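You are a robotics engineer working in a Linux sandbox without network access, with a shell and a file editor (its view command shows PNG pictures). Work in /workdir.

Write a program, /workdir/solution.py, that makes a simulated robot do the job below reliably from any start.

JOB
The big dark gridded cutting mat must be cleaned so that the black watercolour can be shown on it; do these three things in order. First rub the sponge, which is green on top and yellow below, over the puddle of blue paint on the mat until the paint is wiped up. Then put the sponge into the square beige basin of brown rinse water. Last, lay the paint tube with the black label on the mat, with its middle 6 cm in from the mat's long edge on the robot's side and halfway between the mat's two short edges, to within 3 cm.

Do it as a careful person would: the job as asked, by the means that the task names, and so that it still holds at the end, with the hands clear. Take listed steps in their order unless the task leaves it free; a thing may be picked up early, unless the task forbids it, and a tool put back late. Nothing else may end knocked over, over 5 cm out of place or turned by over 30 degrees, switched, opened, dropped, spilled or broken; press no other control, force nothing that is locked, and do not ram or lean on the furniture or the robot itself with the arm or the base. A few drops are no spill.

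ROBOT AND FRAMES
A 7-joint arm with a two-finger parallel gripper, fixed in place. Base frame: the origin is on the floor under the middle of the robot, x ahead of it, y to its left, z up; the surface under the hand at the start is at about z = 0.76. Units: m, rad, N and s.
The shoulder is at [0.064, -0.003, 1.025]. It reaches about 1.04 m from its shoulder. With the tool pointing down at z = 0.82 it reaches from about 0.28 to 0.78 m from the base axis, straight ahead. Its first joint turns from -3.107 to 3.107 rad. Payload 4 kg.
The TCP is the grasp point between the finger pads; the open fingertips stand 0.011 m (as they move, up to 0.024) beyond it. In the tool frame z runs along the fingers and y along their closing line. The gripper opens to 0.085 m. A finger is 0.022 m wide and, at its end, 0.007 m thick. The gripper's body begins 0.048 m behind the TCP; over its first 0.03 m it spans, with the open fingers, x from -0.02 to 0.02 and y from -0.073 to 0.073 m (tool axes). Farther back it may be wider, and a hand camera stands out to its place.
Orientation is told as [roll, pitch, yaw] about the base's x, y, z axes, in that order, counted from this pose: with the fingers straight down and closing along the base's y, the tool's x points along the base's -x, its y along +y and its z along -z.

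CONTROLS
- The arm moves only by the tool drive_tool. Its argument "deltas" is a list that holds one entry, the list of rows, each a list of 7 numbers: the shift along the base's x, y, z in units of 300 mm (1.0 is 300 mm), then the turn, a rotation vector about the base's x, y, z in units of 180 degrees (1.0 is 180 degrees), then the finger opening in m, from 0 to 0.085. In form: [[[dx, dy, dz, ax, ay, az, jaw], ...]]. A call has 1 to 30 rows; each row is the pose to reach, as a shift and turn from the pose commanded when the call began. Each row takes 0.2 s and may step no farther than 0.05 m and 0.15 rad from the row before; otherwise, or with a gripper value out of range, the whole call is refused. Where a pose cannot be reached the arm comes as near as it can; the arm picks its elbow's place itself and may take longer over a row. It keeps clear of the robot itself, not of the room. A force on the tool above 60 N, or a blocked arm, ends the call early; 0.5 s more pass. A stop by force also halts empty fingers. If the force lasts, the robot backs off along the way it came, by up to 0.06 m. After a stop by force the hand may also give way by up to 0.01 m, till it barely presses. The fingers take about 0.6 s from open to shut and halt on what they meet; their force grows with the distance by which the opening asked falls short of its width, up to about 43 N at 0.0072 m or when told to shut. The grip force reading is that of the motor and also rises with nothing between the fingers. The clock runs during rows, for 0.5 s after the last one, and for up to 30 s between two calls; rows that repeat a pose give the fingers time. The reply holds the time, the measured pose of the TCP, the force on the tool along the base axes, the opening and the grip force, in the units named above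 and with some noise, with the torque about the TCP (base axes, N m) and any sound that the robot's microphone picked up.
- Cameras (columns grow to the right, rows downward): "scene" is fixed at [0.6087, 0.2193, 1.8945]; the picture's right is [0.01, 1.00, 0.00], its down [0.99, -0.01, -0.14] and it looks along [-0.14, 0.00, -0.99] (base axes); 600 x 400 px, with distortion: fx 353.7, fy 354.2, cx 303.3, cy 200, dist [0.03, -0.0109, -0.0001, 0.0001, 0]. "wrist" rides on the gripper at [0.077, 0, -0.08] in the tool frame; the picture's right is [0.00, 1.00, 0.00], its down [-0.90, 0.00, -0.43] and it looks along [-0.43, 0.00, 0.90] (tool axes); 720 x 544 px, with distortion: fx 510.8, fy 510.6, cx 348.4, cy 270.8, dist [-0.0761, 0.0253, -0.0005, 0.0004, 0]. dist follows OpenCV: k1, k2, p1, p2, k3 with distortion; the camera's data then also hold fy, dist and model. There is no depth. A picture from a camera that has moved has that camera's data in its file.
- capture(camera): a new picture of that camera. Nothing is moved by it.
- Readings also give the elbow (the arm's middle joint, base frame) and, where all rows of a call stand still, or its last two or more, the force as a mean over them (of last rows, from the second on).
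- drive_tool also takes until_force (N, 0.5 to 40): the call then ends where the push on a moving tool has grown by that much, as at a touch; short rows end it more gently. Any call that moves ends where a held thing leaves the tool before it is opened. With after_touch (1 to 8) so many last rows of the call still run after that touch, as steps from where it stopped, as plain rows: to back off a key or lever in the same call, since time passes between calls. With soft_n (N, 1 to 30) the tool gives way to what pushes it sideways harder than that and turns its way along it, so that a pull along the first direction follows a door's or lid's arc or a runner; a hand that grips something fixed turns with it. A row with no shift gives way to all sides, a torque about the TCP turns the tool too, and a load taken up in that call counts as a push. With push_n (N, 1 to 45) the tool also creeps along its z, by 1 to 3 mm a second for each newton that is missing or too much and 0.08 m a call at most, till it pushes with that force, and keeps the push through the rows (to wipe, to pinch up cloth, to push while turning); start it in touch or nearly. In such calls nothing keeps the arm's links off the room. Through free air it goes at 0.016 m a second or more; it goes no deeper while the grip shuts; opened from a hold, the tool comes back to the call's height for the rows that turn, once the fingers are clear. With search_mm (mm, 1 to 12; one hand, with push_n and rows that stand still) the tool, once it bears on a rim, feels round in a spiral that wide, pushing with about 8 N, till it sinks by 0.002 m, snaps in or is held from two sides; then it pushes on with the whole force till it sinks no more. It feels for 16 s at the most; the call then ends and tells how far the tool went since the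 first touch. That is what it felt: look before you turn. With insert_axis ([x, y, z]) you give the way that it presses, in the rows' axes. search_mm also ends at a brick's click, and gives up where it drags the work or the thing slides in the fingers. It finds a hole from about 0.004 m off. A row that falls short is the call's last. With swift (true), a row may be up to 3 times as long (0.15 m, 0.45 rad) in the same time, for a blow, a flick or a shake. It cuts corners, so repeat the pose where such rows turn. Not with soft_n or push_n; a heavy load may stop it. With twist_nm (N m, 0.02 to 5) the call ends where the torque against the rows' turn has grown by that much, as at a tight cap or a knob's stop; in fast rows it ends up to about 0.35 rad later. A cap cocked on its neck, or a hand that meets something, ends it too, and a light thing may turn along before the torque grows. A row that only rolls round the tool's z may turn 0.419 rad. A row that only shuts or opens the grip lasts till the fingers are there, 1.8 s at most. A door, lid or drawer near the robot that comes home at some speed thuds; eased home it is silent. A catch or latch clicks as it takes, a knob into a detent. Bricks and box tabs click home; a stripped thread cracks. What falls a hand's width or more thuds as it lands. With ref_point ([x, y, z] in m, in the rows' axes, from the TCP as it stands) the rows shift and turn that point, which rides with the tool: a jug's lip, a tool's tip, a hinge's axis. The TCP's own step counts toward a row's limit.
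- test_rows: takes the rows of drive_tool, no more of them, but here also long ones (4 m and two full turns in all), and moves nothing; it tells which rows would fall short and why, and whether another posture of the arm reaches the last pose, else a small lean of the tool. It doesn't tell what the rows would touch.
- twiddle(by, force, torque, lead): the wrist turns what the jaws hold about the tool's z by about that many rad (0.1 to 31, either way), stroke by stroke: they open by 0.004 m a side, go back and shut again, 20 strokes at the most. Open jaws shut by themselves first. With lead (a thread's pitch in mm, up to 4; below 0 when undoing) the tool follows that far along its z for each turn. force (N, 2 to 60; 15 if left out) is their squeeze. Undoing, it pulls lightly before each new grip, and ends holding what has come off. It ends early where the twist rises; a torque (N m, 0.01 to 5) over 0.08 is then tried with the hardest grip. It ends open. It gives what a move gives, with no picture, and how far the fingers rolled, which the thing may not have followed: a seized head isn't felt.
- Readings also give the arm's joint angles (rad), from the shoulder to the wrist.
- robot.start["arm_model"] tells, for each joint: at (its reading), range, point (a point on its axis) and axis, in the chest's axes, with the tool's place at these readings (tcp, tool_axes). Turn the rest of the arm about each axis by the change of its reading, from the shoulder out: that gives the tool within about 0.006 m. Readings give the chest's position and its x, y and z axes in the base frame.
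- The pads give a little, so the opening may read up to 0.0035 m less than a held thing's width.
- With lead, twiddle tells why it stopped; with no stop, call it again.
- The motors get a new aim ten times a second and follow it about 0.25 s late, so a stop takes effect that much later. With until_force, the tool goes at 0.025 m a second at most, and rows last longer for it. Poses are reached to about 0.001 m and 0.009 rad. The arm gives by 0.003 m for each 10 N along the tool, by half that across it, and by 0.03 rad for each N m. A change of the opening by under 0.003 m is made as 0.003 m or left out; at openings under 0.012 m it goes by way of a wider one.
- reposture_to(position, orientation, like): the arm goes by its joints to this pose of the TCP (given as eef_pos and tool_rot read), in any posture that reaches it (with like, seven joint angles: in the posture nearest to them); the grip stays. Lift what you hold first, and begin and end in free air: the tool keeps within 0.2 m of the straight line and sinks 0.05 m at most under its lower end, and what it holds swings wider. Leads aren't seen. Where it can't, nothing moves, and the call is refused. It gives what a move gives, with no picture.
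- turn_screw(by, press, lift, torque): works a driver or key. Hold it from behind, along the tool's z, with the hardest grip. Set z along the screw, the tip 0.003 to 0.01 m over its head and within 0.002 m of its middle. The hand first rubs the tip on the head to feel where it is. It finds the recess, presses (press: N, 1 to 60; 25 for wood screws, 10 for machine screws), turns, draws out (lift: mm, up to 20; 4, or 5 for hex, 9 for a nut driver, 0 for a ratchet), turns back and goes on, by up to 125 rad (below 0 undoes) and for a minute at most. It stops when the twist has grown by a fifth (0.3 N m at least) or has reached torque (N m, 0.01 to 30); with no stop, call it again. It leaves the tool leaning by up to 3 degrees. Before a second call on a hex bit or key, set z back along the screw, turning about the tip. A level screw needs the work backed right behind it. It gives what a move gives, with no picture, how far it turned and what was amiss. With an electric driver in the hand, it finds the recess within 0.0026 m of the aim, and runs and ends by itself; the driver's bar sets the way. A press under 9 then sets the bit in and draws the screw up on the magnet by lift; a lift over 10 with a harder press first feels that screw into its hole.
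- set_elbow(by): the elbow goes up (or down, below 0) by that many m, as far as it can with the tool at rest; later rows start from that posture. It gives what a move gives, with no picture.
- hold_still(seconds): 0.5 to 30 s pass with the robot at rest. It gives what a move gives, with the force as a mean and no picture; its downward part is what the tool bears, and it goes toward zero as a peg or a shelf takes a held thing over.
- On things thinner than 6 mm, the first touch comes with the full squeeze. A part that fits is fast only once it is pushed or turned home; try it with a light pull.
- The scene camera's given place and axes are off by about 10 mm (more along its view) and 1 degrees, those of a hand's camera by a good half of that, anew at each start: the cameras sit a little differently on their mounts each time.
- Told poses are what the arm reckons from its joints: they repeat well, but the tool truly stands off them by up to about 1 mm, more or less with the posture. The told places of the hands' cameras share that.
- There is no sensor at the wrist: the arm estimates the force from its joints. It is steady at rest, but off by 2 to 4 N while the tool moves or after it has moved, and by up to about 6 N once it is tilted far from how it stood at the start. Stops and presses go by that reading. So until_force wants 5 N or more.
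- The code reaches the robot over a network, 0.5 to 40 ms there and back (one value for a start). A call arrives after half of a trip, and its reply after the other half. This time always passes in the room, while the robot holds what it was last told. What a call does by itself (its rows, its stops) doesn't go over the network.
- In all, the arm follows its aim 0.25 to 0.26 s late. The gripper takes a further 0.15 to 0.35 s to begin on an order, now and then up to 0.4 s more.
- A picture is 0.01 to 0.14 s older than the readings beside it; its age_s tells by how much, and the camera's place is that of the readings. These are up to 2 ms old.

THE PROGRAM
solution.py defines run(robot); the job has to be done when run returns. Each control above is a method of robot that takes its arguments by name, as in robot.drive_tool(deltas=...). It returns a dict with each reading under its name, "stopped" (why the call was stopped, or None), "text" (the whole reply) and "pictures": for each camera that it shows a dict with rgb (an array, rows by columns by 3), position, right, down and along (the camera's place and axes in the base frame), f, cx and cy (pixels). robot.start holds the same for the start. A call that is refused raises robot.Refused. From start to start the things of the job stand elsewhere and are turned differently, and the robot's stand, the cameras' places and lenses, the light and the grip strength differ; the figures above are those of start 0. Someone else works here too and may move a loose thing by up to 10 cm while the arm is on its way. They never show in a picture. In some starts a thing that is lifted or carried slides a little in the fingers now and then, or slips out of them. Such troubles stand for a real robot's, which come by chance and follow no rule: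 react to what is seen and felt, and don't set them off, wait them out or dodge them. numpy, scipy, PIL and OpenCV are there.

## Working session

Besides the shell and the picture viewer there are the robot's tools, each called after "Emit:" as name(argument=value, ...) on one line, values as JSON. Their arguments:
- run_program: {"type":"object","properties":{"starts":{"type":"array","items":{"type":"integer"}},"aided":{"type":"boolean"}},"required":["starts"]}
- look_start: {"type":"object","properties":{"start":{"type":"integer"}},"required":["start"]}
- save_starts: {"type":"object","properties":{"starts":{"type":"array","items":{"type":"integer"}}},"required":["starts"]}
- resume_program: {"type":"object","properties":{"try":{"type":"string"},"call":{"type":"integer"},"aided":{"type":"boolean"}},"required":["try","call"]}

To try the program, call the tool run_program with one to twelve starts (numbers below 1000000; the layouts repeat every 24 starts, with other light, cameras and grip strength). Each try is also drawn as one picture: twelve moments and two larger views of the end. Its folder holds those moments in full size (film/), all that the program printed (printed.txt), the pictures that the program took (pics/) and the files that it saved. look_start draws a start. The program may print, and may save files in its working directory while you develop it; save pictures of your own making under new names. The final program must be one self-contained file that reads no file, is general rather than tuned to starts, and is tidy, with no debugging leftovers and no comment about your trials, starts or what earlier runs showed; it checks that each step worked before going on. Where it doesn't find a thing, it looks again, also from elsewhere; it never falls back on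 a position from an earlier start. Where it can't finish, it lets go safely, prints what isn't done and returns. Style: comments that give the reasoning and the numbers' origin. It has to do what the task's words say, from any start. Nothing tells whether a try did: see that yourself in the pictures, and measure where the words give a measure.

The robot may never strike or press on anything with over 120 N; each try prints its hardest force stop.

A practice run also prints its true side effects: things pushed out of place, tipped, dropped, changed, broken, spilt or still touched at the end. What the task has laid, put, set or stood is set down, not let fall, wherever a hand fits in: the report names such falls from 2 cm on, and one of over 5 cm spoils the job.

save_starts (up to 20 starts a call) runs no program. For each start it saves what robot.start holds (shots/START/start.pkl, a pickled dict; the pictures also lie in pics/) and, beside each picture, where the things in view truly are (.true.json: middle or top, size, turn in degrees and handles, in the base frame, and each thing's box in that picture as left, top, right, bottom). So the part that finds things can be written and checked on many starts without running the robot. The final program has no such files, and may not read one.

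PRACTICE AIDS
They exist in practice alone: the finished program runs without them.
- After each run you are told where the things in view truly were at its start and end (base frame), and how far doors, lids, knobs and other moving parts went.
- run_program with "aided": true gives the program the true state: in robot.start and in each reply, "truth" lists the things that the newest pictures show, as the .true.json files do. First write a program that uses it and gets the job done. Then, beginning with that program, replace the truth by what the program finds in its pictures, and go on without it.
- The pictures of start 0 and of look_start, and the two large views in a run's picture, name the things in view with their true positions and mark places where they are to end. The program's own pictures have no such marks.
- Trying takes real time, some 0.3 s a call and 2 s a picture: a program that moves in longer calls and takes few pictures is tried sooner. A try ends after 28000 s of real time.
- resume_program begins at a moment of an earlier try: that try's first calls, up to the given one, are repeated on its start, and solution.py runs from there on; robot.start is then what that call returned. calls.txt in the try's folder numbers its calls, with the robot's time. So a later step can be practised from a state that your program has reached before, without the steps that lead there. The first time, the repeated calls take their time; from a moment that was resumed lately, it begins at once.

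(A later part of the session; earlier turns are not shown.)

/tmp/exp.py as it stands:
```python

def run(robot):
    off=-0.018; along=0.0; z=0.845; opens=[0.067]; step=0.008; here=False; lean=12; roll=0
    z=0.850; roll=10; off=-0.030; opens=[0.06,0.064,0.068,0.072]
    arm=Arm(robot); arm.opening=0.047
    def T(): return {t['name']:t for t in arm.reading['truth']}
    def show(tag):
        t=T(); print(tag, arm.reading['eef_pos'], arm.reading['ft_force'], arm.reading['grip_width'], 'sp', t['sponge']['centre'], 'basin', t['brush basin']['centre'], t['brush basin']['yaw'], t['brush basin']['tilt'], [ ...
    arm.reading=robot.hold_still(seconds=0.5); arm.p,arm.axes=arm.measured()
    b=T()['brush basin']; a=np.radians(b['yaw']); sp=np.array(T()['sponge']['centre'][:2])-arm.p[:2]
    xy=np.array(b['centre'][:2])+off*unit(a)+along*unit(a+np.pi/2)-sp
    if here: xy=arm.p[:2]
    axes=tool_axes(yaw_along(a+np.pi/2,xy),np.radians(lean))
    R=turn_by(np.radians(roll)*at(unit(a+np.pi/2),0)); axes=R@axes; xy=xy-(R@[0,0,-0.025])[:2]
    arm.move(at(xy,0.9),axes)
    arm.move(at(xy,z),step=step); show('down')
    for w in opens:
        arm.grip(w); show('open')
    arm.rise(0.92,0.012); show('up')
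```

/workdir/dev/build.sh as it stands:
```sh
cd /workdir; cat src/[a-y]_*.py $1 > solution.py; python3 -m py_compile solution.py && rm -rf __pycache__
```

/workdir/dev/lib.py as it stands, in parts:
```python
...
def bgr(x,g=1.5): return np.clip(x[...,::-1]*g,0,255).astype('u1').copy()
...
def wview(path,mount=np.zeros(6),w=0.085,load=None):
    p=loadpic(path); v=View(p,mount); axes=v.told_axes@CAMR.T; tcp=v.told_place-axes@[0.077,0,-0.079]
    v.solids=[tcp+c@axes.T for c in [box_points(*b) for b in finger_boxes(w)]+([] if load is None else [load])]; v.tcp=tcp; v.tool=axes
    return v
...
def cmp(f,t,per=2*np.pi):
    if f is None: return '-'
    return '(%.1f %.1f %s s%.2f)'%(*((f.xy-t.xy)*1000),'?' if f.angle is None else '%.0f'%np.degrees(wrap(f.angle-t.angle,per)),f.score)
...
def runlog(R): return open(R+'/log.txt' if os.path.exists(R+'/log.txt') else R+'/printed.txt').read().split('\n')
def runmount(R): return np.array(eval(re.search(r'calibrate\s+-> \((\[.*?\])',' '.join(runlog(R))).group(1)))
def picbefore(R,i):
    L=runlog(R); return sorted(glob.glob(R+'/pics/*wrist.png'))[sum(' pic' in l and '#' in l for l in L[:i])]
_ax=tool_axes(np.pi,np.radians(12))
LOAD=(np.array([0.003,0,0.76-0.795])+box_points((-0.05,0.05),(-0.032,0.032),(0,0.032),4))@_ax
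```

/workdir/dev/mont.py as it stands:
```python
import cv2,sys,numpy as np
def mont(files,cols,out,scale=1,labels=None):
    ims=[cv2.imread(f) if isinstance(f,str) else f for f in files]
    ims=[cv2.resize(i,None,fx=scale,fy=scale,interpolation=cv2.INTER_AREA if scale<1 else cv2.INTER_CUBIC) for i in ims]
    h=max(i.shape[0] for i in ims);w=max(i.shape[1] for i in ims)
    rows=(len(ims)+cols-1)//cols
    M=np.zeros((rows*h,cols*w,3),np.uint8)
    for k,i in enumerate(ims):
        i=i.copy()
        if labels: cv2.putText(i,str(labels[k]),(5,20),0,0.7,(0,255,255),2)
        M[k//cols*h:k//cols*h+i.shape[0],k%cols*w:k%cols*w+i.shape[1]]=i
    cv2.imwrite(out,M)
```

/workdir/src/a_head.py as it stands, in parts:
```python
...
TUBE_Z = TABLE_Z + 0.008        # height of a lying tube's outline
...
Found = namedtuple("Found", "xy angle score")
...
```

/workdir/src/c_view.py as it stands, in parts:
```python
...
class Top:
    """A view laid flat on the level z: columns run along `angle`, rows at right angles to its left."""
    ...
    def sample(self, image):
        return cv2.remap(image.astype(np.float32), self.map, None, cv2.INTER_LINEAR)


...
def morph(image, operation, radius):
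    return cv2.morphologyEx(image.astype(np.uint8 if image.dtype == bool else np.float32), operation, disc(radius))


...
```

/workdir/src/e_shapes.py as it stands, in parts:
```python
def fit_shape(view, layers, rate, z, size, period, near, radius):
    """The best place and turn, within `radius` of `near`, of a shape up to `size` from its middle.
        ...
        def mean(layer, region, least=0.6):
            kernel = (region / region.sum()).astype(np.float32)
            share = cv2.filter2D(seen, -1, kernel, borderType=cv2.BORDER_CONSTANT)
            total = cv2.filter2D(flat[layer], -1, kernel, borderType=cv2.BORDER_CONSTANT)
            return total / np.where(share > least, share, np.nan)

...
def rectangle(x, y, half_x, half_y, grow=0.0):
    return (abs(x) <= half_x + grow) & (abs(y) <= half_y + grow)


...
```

```bash
cd /workdir && ls runs | tail -30; cat dev/exp.sh dev/last.py dev/after.py; ls runs/015*; cat shots/0/*scene.true.json 2>/dev/null | head -c 2500; ls shots/0 shots/0/pics
```

```text
014_start10
014_start11
014_start12
014_start2
014_start3
014_start4
014_start5
014_start6
014_start7
014_start8
014_start9
015_start13
015_start24
015_start25
015_start26
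015_start27
015_start28
015_start29
015_start30
015_start31
015_start32
015_start33
015_start34
016_start34
017_start34
018_start34
019_start34
020_start34
021_start34
022_start34
# usage: exp.sh "off=..;z=..;opens=[..]"
cd /workdir
cat > /tmp/exp.py <<P

def run(robot):
    off=-0.018; along=0.0; z=0.845; opens=[0.067]; step=0.008; here=False; lean=12; roll=0
    $1
    arm=Arm(robot); arm.opening=0.047
    def T(): return {t['name']:t for t in arm.reading['truth']}
    def show(tag):
        t=T(); print(tag, arm.reading['eef_pos'], arm.reading['ft_force'], arm.reading['grip_width'], 'sp', t['sponge']['centre'], 'basin', t['brush basin']['centre'], t['brush basin']['yaw'], t['brush basin']['tilt'], [l for l in arm.reading['text'].split('\\n') if 'ound' in l])
    arm.reading=robot.hold_still(seconds=0.5); arm.p,arm.axes=arm.measured()
    b=T()['brush basin']; a=np.radians(b['yaw']); sp=np.array(T()['sponge']['centre'][:2])-arm.p[:2]
    xy=np.array(b['centre'][:2])+off*unit(a)+along*unit(a+np.pi/2)-sp
    if here: xy=arm.p[:2]
    axes=tool_axes(yaw_along(a+np.pi/2,xy),np.radians(lean))
    R=turn_by(np.radians(roll)*at(unit(a+np.pi/2),0)); axes=R@axes; xy=xy-(R@[0,0,-0.025])[:2]
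    arm.move(at(xy,0.9),axes)
    arm.move(at(xy,z),step=step); show('down')
    for w in opens:
        arm.grip(w); show('open')
    arm.rise(0.92,0.012); show('up')
P
sh dev/build.sh /tmp/exp.py
import sys,glob
from mont import *
R=sorted(glob.glob('/workdir/runs/*'))[-1] if len(sys.argv)<2 or sys.argv[1]=='-' else glob.glob('/workdir/runs/'+sys.argv[1]+'*')[0]
f=sorted(glob.glob(R+'/pics/*wrist.png'))[1:]
sl=eval('np.s_['+sys.argv[2]+']') if len(sys.argv)>2 else np.s_[:]
f=f[sl]
mont([np.clip(cv2.imread(x)*1.4,0,255).astype('u1') for x in f],4,'/workdir/dev/m1.png',float(sys.argv[3]) if len(sys.argv)>3 else 0.55,[x.split('/')[-1][:3] for x in f])
print(R,len(f))
import sys,glob,re
from mont import *
ims=[];lab=[]
for R in sorted(glob.glob('/workdir/runs/%s*'%sys.argv[1]),key=lambda r:int(r.split('start')[-1])):
    import os
    L=open(R+'/log.txt' if os.path.exists(R+'/log.txt') else R+'/printed.txt').read().split('\n')
    k=[i for i,l in enumerate(L) if 'sponge_in_basin' in l]
    if not k: continue
    npic=sum(' pic' in l and '#' in l for l in L[:k[-1]])
    f=sorted(glob.glob(R+'/pics/*wrist.png'))[npic]
    im=cv2.imread(f)[40:500,110:610]; ims.append(np.clip(im*1.5,0,255).astype('u1')); lab.append(R.split('start')[-1])
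    j=[i for i,l in enumerate(L[:k[-1]]) if 'w0.06' in l or 'w0.07' in l][0]
    print(lab[-1],re.sub(r'F\[.*?\]','',L[j-1])[10:150],'\n    ',re.sub(r'F\[.*?\]','',L[j])[10:190])
mont(ims,4,'m1.png',0.75,lab)
runs/015_start13:
calls.txt
film
film.png
log.txt
pics
printed.txt
solution.py

runs/015_start24:
calls.txt
film
film.png
log.txt
pics
printed.txt
solution.py

runs/015_start25:
calls.txt
film
film.png
log.txt
pics
printed.txt
solution.py

runs/015_start26:
calls.txt
film
film.png
log.txt
pics
printed.txt
solution.py

runs/015_start27:
calls.txt
film
film.png
log.txt
pics
printed.txt
solution.py

runs/015_start28:
calls.txt
film
film.png
log.txt
pics
printed.txt
solution.py

runs/015_start29:
calls.txt
film
film.png
log.txt
pics
printed.txt
solution.py

runs/015_start30:
calls.txt
film
film.png
log.txt
pics
printed.txt
solution.py

runs/015_start31:
calls.txt
film
film.png
log.txt
pics
printed.txt
solution.py

runs/015_start32:
calls.txt
film
film.png
log.txt
pics
printed.txt
solution.py

runs/015_start33:
calls.txt
film
film.png
log.txt
pics
printed.txt
solution.py

runs/015_start34:
calls.txt
film
film.png
log.txt
pics
printed.txt
solution.py
shots/0:
pics
start.pkl

shots/0/pics:
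000_scene.json
000_scene.png
000_scene.true.json
000_wrist.json
000_wrist.png
000_wrist.true.json
```

View /workdir/start0/pics/000_scene.png

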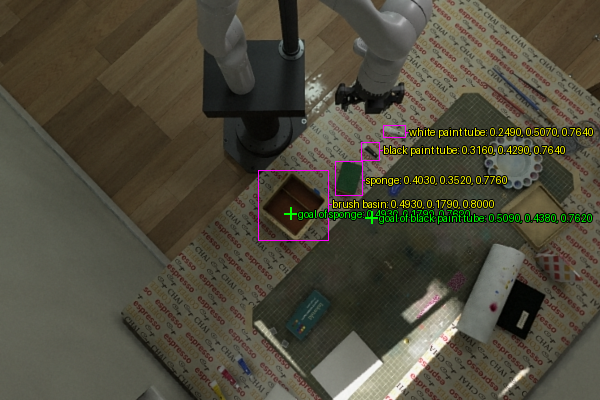

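```bash
cd /workdir && cat runs/015_start25/log.txt | cut -c1-190 | sed -n '1,200p'
```

```text
#0 start t0 [0.397, 0.2318, 1.1131] F[0.0, 0.0, 0.0] w0.0853/0.0 {sponge [0.561, 0.299, 0.776] 0.792} {brush  [0.704, 0.145, 0.8] (137.0, 0)} {black  [0.387, 0.5, 0.764] (-45.0, 84)}
> survey 
  rough_mat  -> Mat(0.5543 0.4484 44.92 h0.423)  [2.8s]
  #1 repos t10 [0.5123, 0.4062, 1.1373] F[0.0, 0.5, -1.1] w0.0853/0.0
  #2 drive(1) t11 [0.5125, 0.4073, 1.1374] F[0.5, 0.7, -0.7] w0.0853/0.0
  #3 pic
  #4 drive(6) t13 [0.6522, 0.2355, 1.1179] F[1.9, 1.7, -0.1] w0.0853/0.1
  #5 pic
  #6 drive(7) t15 [0.4793, 0.4106, 1.0172] F[0.2, -0.8, -0.5] w0.0853/0.0 {white  [0.319, 0.578, 0.764] (-25.0, 84)}
  #7 pic
  #8 drive(11) t18 [0.4324, 0.3962, 0.9165] F[-0.3, 1.3, 0.2] w0.0853/0.1
  #9 pic
  #10 drive(12) t21 [0.3789, 0.5339, 1.0559] F[-0.1, -0.4, -0.6] w0.0853/0.1
  #11 pic
  calibrate  -> ([-0.0017, 0.0034, 0.002, 0.0015, 0.0081, 0.0044], 767)  [4.2s]
  #12 drive(9) t28 [0.2376, 0.7999, 1.0657] F[-0.2, 0.2, -1.1] w0.0853/0.1
  #13 pic
  #14 drive(24) t33 [0.8895, 0.1341, 1.0606] F[0.8, 1.3, -0.4] w0.0853/0.0
  #15 pic
  find_sponge [0.5105, 0.404] 0.2200 -> F(0.5628 0.2987 52 s0.91)  [0.7s]
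  find_basin [0.5105, 0.404] 0.2200 -> None  [1.5s]
  find_basin [0.6516, 0.2352] 0.2200 -> F(0.7048 0.1450 136 s1.08)  [1.4s]
  find_tube [0.5105, 0.404] 0.2200 -> F(0.3898 0.4983 52 s1.84)  [7.4s]
  find_puddle  -> arr(2082, 2)  [0.1s]
  #16 drive(9) t47 [0.6808, 0.1685, 1.0164] F[-0.2, 0.3, -1.4] w0.0853/0.0
  #17 pic
  find_basin [0.7048, 0.145] 0.0500 -> F(0.7041 0.1450 136 s0.95)  [1.2s]
  find_divider F(0.7041 0.1450 136 s0.95) -> 2.3824  [0.0s]
> wipe 
  > pick sponge 
    #18 drive(12) t51 [0.5421, 0.2726, 0.9274] F[0.8, 0.5, -1.1] w0.0853/0.1
    #19 pic
    find_sponge [0.5628, 0.2987] 0.0500 -> F(0.5621 0.2987 52 s0.90)  [0.4s]
    grasp_pose sponge F(0.5621 0.2987 52 s0.90) -> ([0.5602, 0.2962, 0.795], rly[0, 12, -128])  [0.0s]
    #20 drive(4) t53 [0.5604, 0.2962, 0.8556] F[0.2, 0.6, -0.4] w0.0853/0.0
    #21 pic
    find_sponge [0.5621, 0.2987] 0.0150 -> F(0.5621 0.2987 52 s0.90)  [0.4s]
    #22 drive(4) t55 [0.5601, 0.2965, 0.8155] F[0.2, 0.9, -0.9] w0.0800/0.1
    #23 drive(5) t56 [0.56, 0.2963, 0.7951] F[-1.1, 0.4, -1.0] w0.0800/0.1
    #24 drive(3) t58 [0.561, 0.2968, 0.7973] F[-1.1, 0.7, 2.4] w0.0484/5.7
    #25 drive(5) t60 [0.5602, 0.2964, 0.8353] F[0.1, 0.5, -2.1] w0.0481/4.1 {sponge [0.562, 0.299, 0.81] 0.828 rel[-2, 0, 25]}
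    #26 pic
    sponge_reach  -> 0.0520  [0.0s]
    holds_sponge  -> True  [0.0s]
  > rub arr(2082, 2) -0.0010
    #27 drive(12) t62 [0.5011, 0.5705, 0.8257] F[0.6, 0.3, 0.0] w0.0481/4.2 {sponge [0.503, 0.573, 0.801] 0.819 rel[-2, 0, 25]}
    #28 pic
    sponge_reach  -> 0.0510  [0.0s]
    holds_sponge  -> True  [0.0s]
    #29 drive(4) t64 [0.5012, 0.5713, 0.7993] F[0.6, 0.1, 3.9] w0.0484/5.0 {sponge [0.503, 0.573, 0.778] 0.794 rel[-2, 0, 21]}
    #30 drive(30) t70 [0.4807, 0.5607, 0.799] F[1.3, 4.4, 3.5] w0.0484/5.0 {sponge [0.483, 0.566, 0.778] 0.796 rel[1, -1, 22]}
    #31 drive(15) t74 [0.5036, 0.567, 0.7981] F[0.3, -4.0, 3.6] w0.0484/5.3 {sponge [0.506, 0.566, 0.778] 0.795 rel[-3, 3, 20]}
    #32 drive(3) t75 [0.501, 0.5702, 0.8259] F[-0.5, -0.7, -1.1] w0.0481/4.3 {sponge [0.503, 0.573, 0.801] 0.819 rel[-2, 0, 25]}
    #33 pic
    sponge_reach  -> 0.0520  [0.0s]
    holds_sponge  -> True  [0.0s]
  #34 drive(3) t76 [0.4376, 0.4914, 0.8667] F[1.3, 1.7, -0.3] w0.0481/3.3 {sponge [0.44, 0.494, 0.842] 0.859 rel[-2, 0, 25]}
  #35 pic
  #36 drive(2) t77 [0.4623, 0.5234, 0.8659] F[-0.7, -0.1, -1.3] w0.0481/3.6 {sponge [0.464, 0.526, 0.841] 0.859 rel[-2, 0, 25]}
  #37 pic
  paint_left  -> [[0.4948, 0.6199], [0.4958, 0.6199]]  [0.1s]
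> rinse 
  #38 drive(14) t81 [0.6674, 0.1065, 0.9202] F[-0.7, 1.3, -0.6] w0.0481/3.8 {sponge [0.669, 0.109, 0.895] 0.913 rel[-3, 0, 25]}
  #39 pic
  find_basin [0.7041, 0.145] 0.1200 -> F(0.7048 0.1457 136 s0.88)  [1.3s]
  basin_stayed  -> True  [1.3s]
  release_pose  -> ([0.7151, 0.1303, 0.845], rly[0, 12, -134])  [0.0s]
  #40 drive(2) t83 [0.7157, 0.1309, 0.9106] F[-1.0, 0.4, -0.7] w0.0481/4.0 {sponge [0.718, 0.133, 0.886] 0.903 rel[-2, 0, 25]}
  #41 pic
  sponge_reach  -> 0.0520  [0.0s]
  holds_sponge  -> True  [0.0s]
  #42 drive(9) t86 [0.7152, 0.1314, 0.8449] F[0.7, 0.5, -0.5] w0.0481/4.3 {sponge [0.717, 0.134, 0.82] 0.838 rel[-2, 0, 25]}
  #43 drive(3) t88 [0.7152, 0.1314, 0.845] F[0.5, 0.5, -0.6] w0.0673/0.2 {sponge [0.716, 0.134, 0.8] 0.815 rel[-7, -1, 45]}
  #44 drive(6) t89 [0.7152, 0.1308, 0.9109] F[-0.5, 1.8, -0.4] w0.0673/0.0 {sponge [0.716, 0.134, 0.796] 0.812}
  #45 drive(2) t90 [0.6818, 0.1208, 0.9767] F[-0.6, 1.2, -0.3] w0.0673/0.1
  #46 pic
  sponge_in_basin F(0.7041 0.1450 136 s0.95) -> True  [0.0s]
> lay_tube 
  > pick black tube 
    #47 drive(3) t92 [0.6818, 0.1207, 0.9768] F[-0.4, 1.2, -0.6] w0.0853/0.0 {sponge [0.716, 0.134, 0.79] 0.806}
    #48 drive(12) t95 [0.3689, 0.4717, 0.926] F[0.2, 0.9, -0.7] w0.0853/0.1
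    #49 pic
    find_tube [0.3898, 0.4983] 0.0500 -> F(0.3881 0.4979 48 s2.07)  [1.5s]
    grasp_pose black tube F(0.3881 0.4979 48 s2.07) -> ([0.3968, 0.5074, 0.7855], rly[0, 8, -132])  [0.0s]
    #50 drive(3) t98 [0.397, 0.5081, 0.846] F[-0.3, 0.5, -0.9] w0.0853/0.1
    #51 pic
    find_tube [0.3881, 0.4979] 0.0150 -> F(0.3881 0.4979 46 s2.17)  [1.0s]
    #52 drive(4) t101 [0.3967, 0.5078, 0.8061] F[-1.5, 1.4, 0.6] w0.0400/0.1
    #53 drive(5) t102 [0.3969, 0.5084, 0.7855] F[-0.2, 0.2, -0.2] w0.0400/0.0
    #54 drive(3) t104 [0.3971, 0.5084, 0.7859] F[-0.2, 0.0, -0.1] w0.0151/26.5 {black  [0.388, 0.499, 0.765] (-43.0, 85) rel[-16, 0, 19]}
    #55 drive(5) t106 [0.397, 0.508, 0.8259] F[1.0, 0.2, -1.9] w0.0151/26.1 {black  [0.388, 0.499, 0.805] (-43.0, 85) rel[-16, 0, 19]}
    holds_tube  -> True  [0.0s]
  #56 drive(6) t108 [0.5884, 0.515, 0.8222] F[-1.5, 1.6, -0.6] w0.0151/26.6 {black  [0.579, 0.506, 0.801] (-47.0, 85) rel[-16, 0, 19]}
  #57 pic
  holds_tube  -> True  [0.0s]
  > set_down [0.5876, 0.5148, 0.7875] rly[0, 8, -136]
    #58 drive(3) t109 [0.5879, 0.5148, 0.8224] F[-1.3, 1.5, -1.0] w0.0151/25.9
    #59 drive(8) t111 [0.5874, 0.5154, 0.7879] F[1.3, 1.1, -1.7] w0.0151/26.3 {black  [0.578, 0.507, 0.767] (-47.0, 85) rel[-15, -1, 19]}
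    #60 drive(3) t112 [0.5874, 0.5152, 0.7879] F[1.3, 0.9, -2.1] w0.0403/0.1
    #61 drive(4) t114 [0.5881, 0.5156, 0.8481] F[0.0, 0.8, -0.5] w0.0403/0.0
  #62 drive(3) t115 [0.5876, 0.5152, 0.9104] F[0.1, -0.1, -1.1] w0.0403/0.1
  #63 drive(3) t117 [0.5878, 0.5153, 0.9104] F[0.0, 0.2, -0.6] w0.0853/0.0
  #64 drive(2) t118 [0.5535, 0.4824, 0.9267] F[0.3, 1.5, -1.0] w0.0853/0.1
  #65 pic
  find_tube [0.5784, 0.5058] 0.0500 -> F(0.5803 0.5041 44 s1.81)  [1.3s]
> let_go 
  #66 drive(2) t120 [0.5542, 0.4831, 0.9602] F[0.3, 1.1, -1.0] w0.0853/0.1
```

```bash
cd /workdir/dev && cat > t_basin.py <<'P'
from lib import *
ims=[];lab=[]
for R in sorted(glob.glob('/workdir/runs/015*'),key=lambda r:int(r.split('start')[-1])):
    L=runlog(R); k=[i for i,l in enumerate(L) if 'basin_stayed' in l][0]
    j=[i for i,l in enumerate(L[:k]) if ' pic' in l and '#' in l]
    r=[i for i,l in enumerate(L) if '> rinse' in l][0]
    jj=[i for i in j if i>r][0]
    f=picbefore(R,jj+1)
    ims.append(np.clip(cv2.imread(f)*1.5,0,255).astype('u1')); lab.append(R.split('start')[-1])
mont(ims[:8],4,'m1.png',0.55,lab)
P
python3 t_basin.py
```

```text
(no output)
```

View /workdir/dev/m1.png

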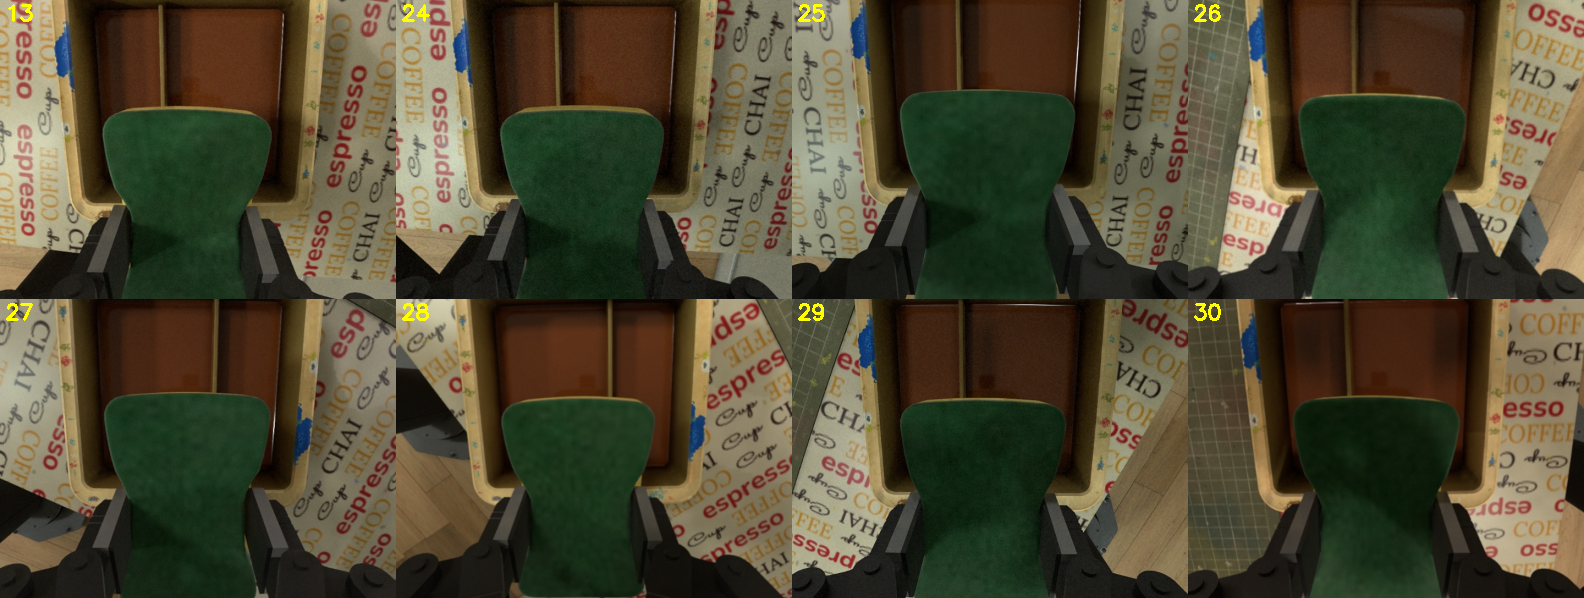

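```bash
cd /workdir && for f in runs/01[345]*/log.txt runs/01[34]*/printed.txt; do cat $f; done 2>/dev/null | grep -o 'w0\.0[0-9]*/[0-9.]*' | sed 's/w//; s/\// /' | awk '{k=sprintf("%.3f",$1); n[k]++; if(!(k in mn)||$2<mn[k])mn[k]=$2; if($2>mx[k])mx[k]=$2} END{for(k in n) print k,n[k],mn[k],mx[k]}' | sort -n; grep -h "grasp_pose" runs/01[345]*/log.txt runs/01[34]*/printed.txt | grep -o 'rly\[[-0-9]*, [0-9]*' | sort | uniq -c; grep -h STOP runs/01[345]*/log.txt runs/01[34]*/printed.txt | cut -c1-220 | head; grep -h sponge_reach runs/01[345]*/log.txt runs/01[34]*/printed.txt | awk '{print $3}' | sort | uniq -c
```

```text
0.009 4 0.0 0.1
0.010 3 0.0 0.2
0.011 1 3.2 3.2
0.013 1 8.5 8.5
0.015 10 20.2 26.6
0.016 49 15.7 32.7
0.017 15 11.9 26.0
0.040 55 0.0 0.2
0.041 30 0.0 0.2
0.045 35 4.2 6.7
0.046 33 4.2 6.4
0.047 18 4.0 6.6
0.048 147 2.9 6.1
0.049 134 3.6 6.4
0.050 7 4.8 5.9
0.051 1 5.9 5.9
0.067 9 0.0 0.2
0.068 27 0.0 0.1
0.069 12 0.0 0.1
0.080 66 0.0 0.2
0.081 11 0.0 0.2
0.085 408 0.0 0.3
     25 rly[0, 12
     17 rly[0, 8
    #68 drive(8) t118 [0.5755, 0.5027, 0.795] F[-0.1, -0.8, 1.6] w0.0088/0.0 STOP stopped in row 7: the held thing left the tool; the commanded pose is now the measured one {black  [0.574, 0.503, 0.766] (-43.0, 84) rel[-
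    #54 drive(5) t98 [0.3163, 0.4254, 0.8094] F[0.2, -0.5, -0.8] w0.0101/0.1 STOP stopped in row 3: the held thing left the tool; the commanded pose is now the measured one {black  [0.318, 0.427, 0.764] (-48.0, 84) rel[-
      #56 drive(8) t102 [0.3166, 0.4253, 0.7915] F[-0.1, -0.6, -0.1] w0.0101/0.2 STOP stopped in row 8: the force on the tool changed by as much as was asked; the commanded pose now lies on the row's line, as far along a
    #64 drive(5) t116 [0.316, 0.4261, 0.8082] F[-0.5, -0.6, 1.0] w0.0093/0.1 STOP stopped in row 3: the held thing left the tool; the commanded pose is now the measured one {black  [0.319, 0.427, 0.764] (-46.0, 84) rel[-
      #66 drive(8) t120 [0.3162, 0.4254, 0.7919] F[-2.6, -2.0, 1.7] w0.0093/0.0 STOP stopped in row 8: the force on the tool changed by as much as was asked; the commanded pose now lies on the row's line, as far along as
      6 0.0510
     30 0.0520
     52 0.0530
     13 0.0540
      2 0.0690
      1 0.0700
      1 0.0730
```

```bash
cd /workdir && grep -l "sponge_reach  -> 0.0[67]" runs/01[345]*/log.txt runs/01[34]*/printed.txt; for f in $(grep -l "sponge_reach  -> 0.0[67]" runs/01[345]*/log.txt runs/01[34]*/printed.txt); do echo $f; sed -n '/> wipe/,/> lay_tube/p' $f | grep -v "pic$" | cut -c1-200 | grep -v "holds_sponge"; done; grep -h "w0.04[56]" runs/01[345]*/log.txt runs/01[34]*/printed.txt | head -3 | cut -c1-200
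```

```text
runs/015_start32/log.txt
runs/014_start3/printed.txt
runs/014_start7/printed.txt
runs/014_start8/printed.txt
runs/015_start32/log.txt
> wipe 
  > pick sponge 
    #18 drive(9) t54 [0.403, 0.3689, 0.9262] F[0.9, -0.9, -2.2] w0.0851/0.0
    find_sponge [0.4349, 0.3598] 0.0500 -> F(0.4349 0.3598 163 s0.91)  [0.4s]
    grasp_pose sponge F(0.4349 0.3598 163 s0.91) -> ([0.4319, 0.3607, 0.795], rly[0, 12, 164])  [0.0s]
    #20 drive(2) t56 [0.4314, 0.3615, 0.8558] F[-0.3, -0.1, -2.2] w0.0851/0.1
    find_sponge [0.4349, 0.3598] 0.0150 -> F(0.4356 0.3591 163 s0.91)  [0.5s]
    #22 drive(4) t58 [0.4318, 0.3611, 0.8155] F[-0.7, -0.9, -2.8] w0.0800/0.1
    #23 drive(5) t60 [0.4318, 0.3604, 0.7946] F[0.6, -0.7, -2.4] w0.0800/0.1
    #24 drive(3) t62 [0.4319, 0.3609, 0.7968] F[-0.5, 2.0, 0.4] w0.0483/5.7
    #25 drive(5) t63 [0.4312, 0.3608, 0.8351] F[-0.4, 0.9, -2.6] w0.0483/4.1 {sponge [0.435, 0.36, 0.811] 0.828 rel[-1, 0, 24]}
    sponge_reach  -> 0.0530  [0.0s]
  > rub arr(1661, 2) -0.0010
    #27 drive(9) t66 [0.43, 0.4992, 0.8249] F[-0.3, -0.6, -2.4] w0.0480/3.8 {sponge [0.432, 0.503, 0.8] 0.818 rel[-1, -1, 25]}
    sponge_reach  -> 0.0530  [0.0s]
    #29 drive(4) t67 [0.4304, 0.4999, 0.7993] F[-0.8, -0.5, 2.1] w0.0483/5.4 {sponge [0.432, 0.503, 0.778] 0.794 rel[-1, -1, 22]}
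    #30 drive(30) t74 [0.4106, 0.4897, 0.7986] F[0.9, 1.9, 1.5] w0.0483/6.1 {sponge [0.414, 0.495, 0.778] 0.796 rel[2, 0, 21]}
    #31 drive(15) t77 [0.4317, 0.4976, 0.7978] F[0.7, -3.1, 2.7] w0.0483/4.8 {sponge [0.435, 0.498, 0.778] 0.795 rel[-2, 2, 20]}
    #32 drive(3) t78 [0.4297, 0.5, 0.8259] F[-0.7, 0.8, -1.3] w0.0483/4.3 {sponge [0.432, 0.503, 0.801] 0.819 rel[-1, 0, 25]}
    sponge_reach  -> 0.0530  [0.0s]
  #34 drive(3) t80 [0.3669, 0.4179, 0.8656] F[2.0, -0.3, -4.7] w0.0480/4.4 {sponge [0.369, 0.421, 0.841] 0.859 rel[-1, 0, 25]}
  #36 drive(2) t81 [0.3906, 0.4506, 0.8654] F[-0.6, -1.0, -1.4] w0.0480/4.2 {sponge [0.393, 0.454, 0.841] 0.859 rel[-1, 0, 25]}
  paint_left  -> []  [0.1s]
> rinse 
  #38 drive(17) t85 [0.4796, 0.1064, 0.9201] F[1.1, 2.0, 1.0] w0.0480/4.2 {sponge [0.481, 0.103, 0.895] 0.913 rel[-2, 0, 25]}
  find_basin [0.5051, 0.0603] 0.1200 -> F(0.5037 0.0631 28 s1.11)  [1.1s]
  basin_stayed  -> True  [1.2s]
  release_pose  -> ([0.5194, 0.0716, 0.845], rly[0, 12, 119])  [0.0s]
  #40 drive(2) t87 [0.5196, 0.0712, 0.91] F[-0.5, 0.2, 1.4] w0.0480/4.0 {sponge [0.521, 0.068, 0.885] 0.903 rel[-2, 0, 25]}
  sponge_reach  -> 0.0730  [0.0s]
  #42 drive(9) t90 [0.5192, 0.0715, 0.8448] F[-0.5, -1.5, 0.7] w0.0483/4.1 {sponge [0.521, 0.068, 0.82] 0.838 rel[-1, 0, 25]}
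  #43 drive(3) t92 [0.5192, 0.0715, 0.8449] F[-0.8, -1.6, 0.8] w0.0672/0.0 {sponge [0.521, 0.07, 0.799] 0.815 rel[-7, -1, 45]}
  #44 drive(6) t93 [0.5188, 0.071, 0.9104] F[-0.2, 0.5, -2.0] w0.0672/0.0 {sponge [0.521, 0.07, 0.796] 0.812}
  #45 drive(2) t94 [0.4895, 0.09, 0.9758] F[0.8, 1.1, -1.6] w0.0672/0.2
  sponge_in_basin F(0.5051 0.0603 -152 s1.02) -> True  [0.0s]
> lay_tube 
runs/014_start3/printed.txt
> wipe 
  > pick sponge 
    #18 drive(18) t48 [0.5604, 0.2666, 0.9253] F[0.3, -0.7, 0.5] w0.0852/0.1
    find_sponge [0.5432, 0.2963] 0.0500 -> F(0.5439 0.2963 120 s0.92)  [0.4s]
    grasp_pose sponge F(0.5439 0.2963 120 s0.92) -> ([0.5455, 0.2936, 0.795], rly[0, 12, -60])  [0.0s]
    #20 drive(4) t50 [0.5451, 0.2937, 0.854] F[0.2, -0.4, 0.8] w0.0852/0.1
    find_sponge [0.5439, 0.2963] 0.0150 -> F(0.5439 0.2970 120 s0.93)  [0.4s]
    #22 drive(4) t52 [0.545, 0.2934, 0.8137] F[-0.6, -0.6, 0.9] w0.0801/0.1
    #23 drive(5) t53 [0.5455, 0.2932, 0.7943] F[0.5, 0.7, 0.7] w0.0801/0.0
    #24 drive(3) t55 [0.5459, 0.2933, 0.7965] F[-1.8, -0.6, 3.1] w0.0501/5.3
    #25 drive(5) t56 [0.5459, 0.2936, 0.8353] F[-1.3, -0.2, -1.6] w0.0492/3.6 {sponge [0.544, 0.297, 0.812] 0.829 rel[-1, 0, 24]}
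    sponge_reach  -> 0.0520  [0.0s]
  > rub arr(2235, 2) -0.0010
    #27 drive(14) t59 [0.5, 0.5683, 0.8254] F[-1.2, -0.2, -0.4] w0.0492/3.8 {sponge [0.502, 0.572, 0.802] 0.819 rel[-1, -1, 24]}
    sponge_reach  -> 0.0520  [0.0s]
    #29 drive(4) t61 [0.5005, 0.5683, 0.7983] F[-1.6, -1.5, 3.7] w0.0501/5.9 {sponge [0.502, 0.572, 0.778] 0.794 rel[0, -1, 21]}
    #30 drive(30) t67 [0.4864, 0.5527, 0.7981] F[0.8, 4.7, 3.5] w0.0495/4.8 {sponge [0.489, 0.559, 0.778] 0.795 rel[2, -2, 21]}
    #31 drive(11) t70 [0.5009, 0.565, 0.7969] F[0.0, -4.2, 3.6] w0.0501/5.1 {sponge [0.504, 0.566, 0.778] 0.795 rel[-1, 2, 19]}
    #32 drive(3) t71 [0.5002, 0.5676, 0.825] F[1.3, 0.6, -1.2] w0.0492/4.1 {sponge [0.502, 0.571, 0.801] 0.819 rel[-1, -1, 24]}
    sponge_reach  -> 0.0530  [0.0s]
  #34 drive(3) t72 [0.4377, 0.4887, 0.8655] F[-0.8, 0.2, -0.6] w0.0492/4.4 {sponge [0.44, 0.492, 0.842] 0.859 rel[-1, 0, 24]}
  #36 drive(1) t73 [0.4621, 0.5199, 0.8651] F[-0.3, -1.0, -1.2] w0.0492/4.0 {sponge [0.464, 0.524, 0.841] 0.859 rel[-1, -1, 24]}
  paint_left  -> []  [0.1s]
> rinse 
  release_pose  -> ([0.6562, 0.1475, 0.838], rly[0, 12, -111])  [0.0s]
  #38 drive(13) t76 [0.6557, 0.1473, 0.9192] F[-0.6, 0.0, -0.2] w0.0492/4.8 {sponge [0.657, 0.152, 0.896] 0.913 rel[0, 0, 24]}
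  sponge_reach  -> 0.0690  [0.0s]
  find_basin [0.6741, 0.144] 0.0300 -> F(0.6641 0.1466 159 s1.36)  [1.1s]
  release_pose  -> ([0.6462, 0.1501, 0.838], rly[0, 12, -111])  [0.0s]
  #41 drive(1) t78 [0.6461, 0.1499, 0.9189] F[0.8, -2.3, -0.9] w0.0492/4.1 {sponge [0.648, 0.154, 0.895] 0.913 rel[0, 0, 24]}
  sponge_reach  -> 0.0520  [0.0s]
  find_basin [0.6641, 0.1466] 0.0300 -> F(0.6648 0.1426 69 s1.30)  [1.0s]
  #44 drive(11) t83 [0.6463, 0.1504, 0.8374] F[0.1, 0.4, 0.8] w0.0492/3.9 {sponge [0.648, 0.155, 0.814] 0.831 rel[0, 0, 24]}
  #45 drive(3) t85 [0.6467, 0.1501, 0.8374] F[0.8, 0.3, 0.1] w0.0675/0.0 {sponge [0.637, 0.152, 0.798] 0.814 rel[-10, -10, 38]} {brush  [0.668, 0.147, 0.8] (-21.0, 0) rel[-3, 21, 38]}
  #46 drive(6) t86 [0.6459, 0.1499, 0.9102] F[0.2, -0.8, -2.9] w0.0684/0.0 {sponge [0.635, 0.152, 0.796] 0.811} {brush  [0.666, 0.147, 0.8] (-21.0, 0)}
  #47 drive(2) t88 [0.6518, 0.1152, 0.9756] F[0.2, -0.4, -0.9] w0.0684/0.1
  sponge_in_basin F(0.6641 0.1466 -21 s1.36) -> True  [0.0s]
> lay_tube 
runs/014_start7/printed.txt
> wipe 
  > pick sponge 
    #18 drive(12) t52 [0.2186, 0.295, 0.926] F[0.7, -1.8, -1.8] w0.0851/0.0
    find_sponge [0.2512, 0.3033] 0.0500 -> F(0.2492 0.3033 15 s0.92)  [0.5s]
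    grasp_pose sponge F(0.2492 0.3033 15 s0.92) -> ([0.2462, 0.3025, 0.795], rly[0, 12, -165])  [0.0s]
    #20 drive(2) t54 [0.2469, 0.3031, 0.8551] F[0.4, -1.5, -1.4] w0.0851/0.0
    find_sponge [0.2492, 0.3033] 0.0150 -> F(0.2506 0.3033 15 s0.93)  [0.3s]
    #22 drive(4) t55 [0.2461, 0.3023, 0.815] F[0.1, -1.4, -1.2] w0.0799/0.1
    #23 drive(5) t57 [0.2461, 0.3025, 0.7949] F[0.5, 0.0, -0.5] w0.0799/0.0
    #24 drive(3) t59 [0.2462, 0.303, 0.7967] F[0.1, -1.5, 3.0] w0.0488/5.9
    #25 drive(5) t61 [0.2465, 0.3029, 0.8354] F[-0.2, -0.8, -2.0] w0.0484/3.9 {sponge [0.25, 0.304, 0.811] 0.828 rel[-2, 0, 25]}
    sponge_reach  -> 0.0520  [0.0s]
  > rub arr(2209, 2) -0.0010
    #27 drive(7) t63 [0.4301, 0.4988, 0.8247] F[-0.3, -0.3, -0.3] w0.0484/4.3 {sponge [0.432, 0.502, 0.8] 0.817 rel[-2, 0, 25]}
    sponge_reach  -> 0.0520  [0.0s]
    #29 drive(4) t64 [0.4299, 0.4993, 0.7987] F[-0.5, -0.6, 4.6] w0.0488/5.9 {sponge [0.432, 0.502, 0.778] 0.794 rel[-1, 0, 21]}
    #30 drive(30) t71 [0.4166, 0.484, 0.7987] F[1.5, 2.5, 3.1] w0.0488/5.5 {sponge [0.42, 0.49, 0.778] 0.796 rel[2, -1, 22]}
    #31 drive(11) t73 [0.4309, 0.4971, 0.7977] F[1.5, -4.8, 2.6] w0.0488/5.2 {sponge [0.434, 0.497, 0.778] 0.795 rel[-2, 2, 20]}
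    #32 drive(3) t74 [0.4298, 0.4985, 0.8252] F[0.2, -1.1, -2.1] w0.0484/4.2 {sponge [0.432, 0.502, 0.801] 0.818 rel[-1, 0, 25]}
    sponge_reach  -> 0.0520  [0.0s]
  #34 drive(3) t76 [0.3687, 0.418, 0.8658] F[0.6, -1.5, -1.9] w0.0484/4.2 {sponge [0.371, 0.422, 0.841] 0.859 rel[-1, -1, 25]}
  #36 drive(1) t76 [0.3923, 0.4502, 0.8661] F[0.0, -0.9, -0.8] w0.0484/4.2 {sponge [0.395, 0.453, 0.841] 0.859 rel[-1, 1, 25]}
  paint_left  -> [[0.3787, 0.4903], [0.3797, 0.4903]]  [0.1s]
> rinse 
  release_pose  -> ([0.6082, 0.1013, 0.838], rly[0, 12, 177])  [0.0s]
  #38 drive(13) t80 [0.609, 0.1015, 0.9193] F[0.2, -0.9, -1.7] w0.0484/4.2 {sponge [0.613, 0.101, 0.895] 0.912 rel[-1, 0, 25]}
  sponge_reach  -> 0.0690  [0.0s]
  find_basin [0.6103, 0.0832] 0.0300 -> F(0.6096 0.0832 87 s1.06)  [1.0s]
  #41 drive(11) t85 [0.6085, 0.1019, 0.8377] F[0.5, 0.2, -0.3] w0.0484/3.6 {sponge [0.613, 0.102, 0.813] 0.831 rel[-1, 0, 25]}
  #42 drive(3) t86 [0.6086, 0.1019, 0.8378] F[0.8, 0.0, 0.1] w0.0684/0.1 {sponge [0.613, 0.105, 0.797] 0.813 rel[-4, -3, 41]}
  #43 drive(6) t88 [0.6081, 0.1016, 0.9107] F[0.3, 0.3, 0.1] w0.0684/0.1
  #44 drive(2) t89 [0.5768, 0.0862, 0.9767] F[0.3, -1.8, -1.1] w0.0684/0.1 {sponge [0.613, 0.105, 0.795] 0.811}
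  sponge_in_basin F(0.6103 0.0832 -93 s0.94) -> True  [0.0s]
> lay_tube 
runs/014_start8/printed.txt
> wipe 
  > pick sponge 
    #18 drive(9) t50 [0.4021, 0.3691, 0.926] F[-0.2, 1.3, 1.4] w0.0853/0.1
    find_sponge [0.4351, 0.3591] 0.0500 -> F(0.4351 0.3598 163 s0.93)  [0.3s]
    grasp_pose sponge F(0.4351 0.3598 163 s0.93) -> ([0.4322, 0.3607, 0.795], rly[0, 12, 163])  [0.0s]
    #20 drive(2) t52 [0.4315, 0.361, 0.8559] F[-1.0, 0.7, 0.9] w0.0853/0.0
    find_sponge [0.4351, 0.3598] 0.0150 -> F(0.4358 0.3591 162 s0.94)  [0.4s]
    #22 drive(4) t54 [0.4318, 0.3609, 0.8152] F[-0.5, -1.8, 0.1] w0.0800/0.0
    #23 drive(5) t56 [0.4316, 0.3611, 0.7955] F[-1.5, -0.7, 0.8] w0.0803/0.1
    #24 drive(3) t57 [0.4319, 0.3612, 0.7975] F[-0.8, -1.9, 5.0] w0.0493/5.2
    #25 drive(5) t59 [0.4321, 0.3608, 0.8362] F[-1.4, -1.3, 0.0] w0.0487/4.6 {sponge [0.436, 0.36, 0.811] 0.829 rel[-1, 0, 25]}
    sponge_reach  -> 0.0530  [0.0s]
  > rub arr(2171, 2) -0.0010
    #27 drive(9) t62 [0.4294, 0.4976, 0.8255] F[-0.6, 0.1, 0.8] w0.0487/3.9 {sponge [0.432, 0.501, 0.8] 0.818 rel[-1, 0, 26]}
    sponge_reach  -> 0.0530  [0.0s]
    #29 drive(4) t63 [0.429, 0.4982, 0.7994] F[-3.9, -1.5, 3.9] w0.0493/4.9 {sponge [0.431, 0.502, 0.778] 0.794 rel[0, -1, 22]}
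    #30 drive(30) t69 [0.4165, 0.4829, 0.7994] F[0.0, 2.2, 4.5] w0.0493/5.3 {sponge [0.42, 0.489, 0.778] 0.796 rel[2, -1, 22]}
    #31 drive(11) t72 [0.43, 0.4952, 0.7989] F[-2.5, -4.5, 4.0] w0.0493/5.6 {sponge [0.434, 0.496, 0.778] 0.795 rel[-1, 3, 21]}
    #32 drive(3) t73 [0.4292, 0.4976, 0.8259] F[-0.1, -1.3, -1.3] w0.0487/4.3 {sponge [0.432, 0.501, 0.801] 0.818 rel[-1, 0, 25]}
    sponge_reach  -> 0.0540  [0.0s]
  #34 drive(3) t75 [0.3686, 0.4181, 0.866] F[-1.8, -0.9, -0.3] w0.0487/4.5 {sponge [0.371, 0.422, 0.841] 0.859 rel[-1, 0, 25]}
  #36 drive(2) t77 [0.3926, 0.4502, 0.8663] F[-1.7, -0.7, 0.4] w0.0487/4.8 {sponge [0.395, 0.454, 0.841] 0.859 rel[-1, 0, 26]}
  paint_left  -> [[0.4047, 0.5219], [0.4047, 0.5229], [0.4047, 0.5229]]  [0.1s]
  > rub [[0.4047, 0.5219], [0.4047, 0.5229], [0.4047, 0.5229]] -0.0010
    #38 drive(3) t78 [0.403, 0.5201, 0.8255] F[0.9, 0.2, 1.8] w0.0487/4.0 {sponge [0.405, 0.524, 0.801] 0.818 rel[-1, 0, 25]}
    sponge_reach  -> 0.0530  [0.0s]
    #40 drive(4) t80 [0.4032, 0.5203, 0.7994] F[-2.3, -2.0, 3.2] w0.0493/5.6 {sponge [0.405, 0.524, 0.778] 0.794 rel[0, -1, 22]}
    #41 drive(23) t85 [0.404, 0.5176, 0.7989] F[-0.6, -2.6, 4.6] w0.0493/5.3 {sponge [0.406, 0.519, 0.778] 0.795 rel[-2, 1, 21]}
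    #42 drive(3) t86 [0.403, 0.5197, 0.8266] F[-0.2, -0.9, -0.3] w0.0487/4.1 {sponge [0.405, 0.524, 0.802] 0.819 rel[-1, -1, 25]}
    sponge_reach  -> 0.0530  [0.0s]
  #44 drive(3) t87 [0.3685, 0.4174, 0.8664] F[0.0, -0.4, 1.4] w0.0487/3.9 {sponge [0.371, 0.421, 0.841] 0.859 rel[-1, 0, 26]}
  #46 drive(2) t88 [0.3925, 0.4502, 0.866] F[0.8, -1.1, 1.4] w0.0487/4.3 {sponge [0.395, 0.454, 0.841] 0.859 rel[-1, 0, 25]}
  paint_left  -> []  [0.1s]
> rinse 
  release_pose  -> ([0.5192, 0.0709, 0.838], rly[0, 12, 119])  [0.0s]
  #48 drive(17) t92 [0.5191, 0.0704, 0.9207] F[-0.7, 1.3, 0.8] w0.0487/4.0 {sponge [0.521, 0.066, 0.896] 0.913 rel[0, 0, 25]}
  sponge_reach  -> 0.0700  [0.0s]
  find_basin [0.5049, 0.0596] 0.0300 -> F(0.5056 0.0603 28 s0.92)  [1.0s]
  #51 drive(11) t97 [0.5195, 0.0705, 0.8389] F[0.0, 0.0, -1.1] w0.0487/3.8 {sponge [0.522, 0.066, 0.814] 0.831 rel[0, 0, 25]}
  #52 drive(3) t99 [0.5195, 0.0705, 0.8389] F[-0.9, 0.4, -1.2] w0.0688/0.1 {sponge [0.519, 0.07, 0.782] 0.798 rel[-12, 1, 56]} {brush  [0.504, 0.059, 0.8] (-151.0, 0) rel[-5, 19, 39]}
  #53 drive(6) t100 [0.519, 0.0703, 0.9109] F[-3.0, 0.3, 0.9] w0.0688/0.1
  #54 drive(2) t102 [0.4896, 0.0894, 0.9767] F[-0.2, 0.9, -1.4] w0.0688/0.1
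  sponge_in_basin F(0.5049 0.0596 -152 s0.96) -> True  [0.0s]
> lay_tube 
    #24 drive(3) t64 [0.1983, 0.3942, 0.7968] F[0.8, -1.0, 4.8] w0.0459/6.1
    #25 drive(5) t66 [0.1976, 0.3942, 0.8357] F[1.9, -0.7, -1.0] w0.0455/4.7 {sponge [0.193, 0.396, 0.81] 0.828 rel[0, 0, 26]}
    #27 drive(13) t69 [0.4308, 0.569, 0.825] F[1.2, 1.0, -0.6] w0.0455/4.2 {sponge [0.433, 0.574, 0.799] 0.817 rel[0, -1, 27]}
```

```bash
cd /workdir/dev && nproc && cat > t_tube.py <<'P'
from lib import *
from multiprocessing import Pool
cv2.setNumThreads(1)
def raw(view,near,radius):
    dark = np.log(morph(view.rgb.max(2), cv2.MORPH_OPEN, 2)); white = np.log(view.rgb.min(2)); parts={}
    def rate(x, y, mean):
        label = np.maximum(mean(0, rectangle(x + 0.0125, y, 0.0115, 0.005)), mean(0, rectangle(x - 0.0115, y, 0.0125, 0.004)))
        ends = np.minimum(mean(1, rectangle(x + 0.0315, y, 0.004, 0.007)), mean(1, rectangle(x - 0.0365, y, 0.004, 0.004)))
        sides = np.minimum(*(mean(0, rectangle(x, y - side, 0.022, 0.002)) for side in (-0.011, 0.011)))
        return ends - label + np.minimum(sides - label - 0.5, 0) + 0.3 * np.minimum(sides - label, 1.5)
    return fit_shape(view, [dark, white], rate, TUBE_Z, 0.043, 2 * np.pi, near, radius)
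def one(R):
    L=runlog(R)
    if not any('set_down' in l for l in L) : return None
    f=sorted(glob.glob(R+'/pics/*wrist.png'))[-1]
    v=wview(f,runmount(R)); t=np.array(eval(re.findall(r'\{black  (\[.*?\])',' '.join(L))[-1]))
    r=raw(v,t[:2],0.03)
    top=Top(v,t[:2],0.055,0.0005,TUBE_Z,np.pi/4)
    return R.split('start')[-1]+' %.2f'%r.score, cmp(r,Found(t[:2],np.pi/4,0)), bgr(top.sample(v.rgb),1.6)
Rs=[r for r in sorted(glob.glob('/workdir/runs/01[345]*'))]
out=[o for o in Pool(4).map(one,Rs) if o]
for o in out: print(o[0],o[1])
mont([o[2] for o in out],6,'m1.png',1.0,[o[0] for o in out])
P
python3 t_tube.py
```

```text
2
0 1.72 (1.0 -2.4 2 s1.72)
1 1.68 (0.7 -3.8 3 s1.68)
10 1.43 (0.7 -3.1 2 s1.43)
11 1.70 (2.2 -1.7 4 s1.70)
12 1.72 (1.7 -3.6 6 s1.72)
2 1.69 (2.4 -4.0 3 s1.69)
3 1.79 (2.4 -4.7 3 s1.79)
4 1.30 (3.1 -4.0 2 s1.30)
5 1.57 (2.4 -4.5 -3 s1.57)
6 1.60 (2.9 -3.3 -3 s1.60)
7 1.66 (1.7 -3.1 2 s1.66)
8 1.84 (0.7 -2.4 2 s1.84)
9 1.45 (0.5 -5.0 6 s1.45)
13 -inf (0.0 0.0 -45 s-inf)
24 -inf (0.0 0.0 -45 s-inf)
25 1.81 (2.6 -2.6 -2 s1.81)
26 -inf (0.0 0.0 -45 s-inf)
27 -inf (0.0 0.0 -45 s-inf)
28 -inf (0.0 0.0 -45 s-inf)
29 -inf (0.0 0.0 -45 s-inf)
30 -inf (0.0 0.0 -45 s-inf)
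31 -inf (0.0 0.0 -45 s-inf)
32 1.92 (2.4 -4.0 2 s1.92)
33 -inf (0.0 0.0 -45 s-inf)
```

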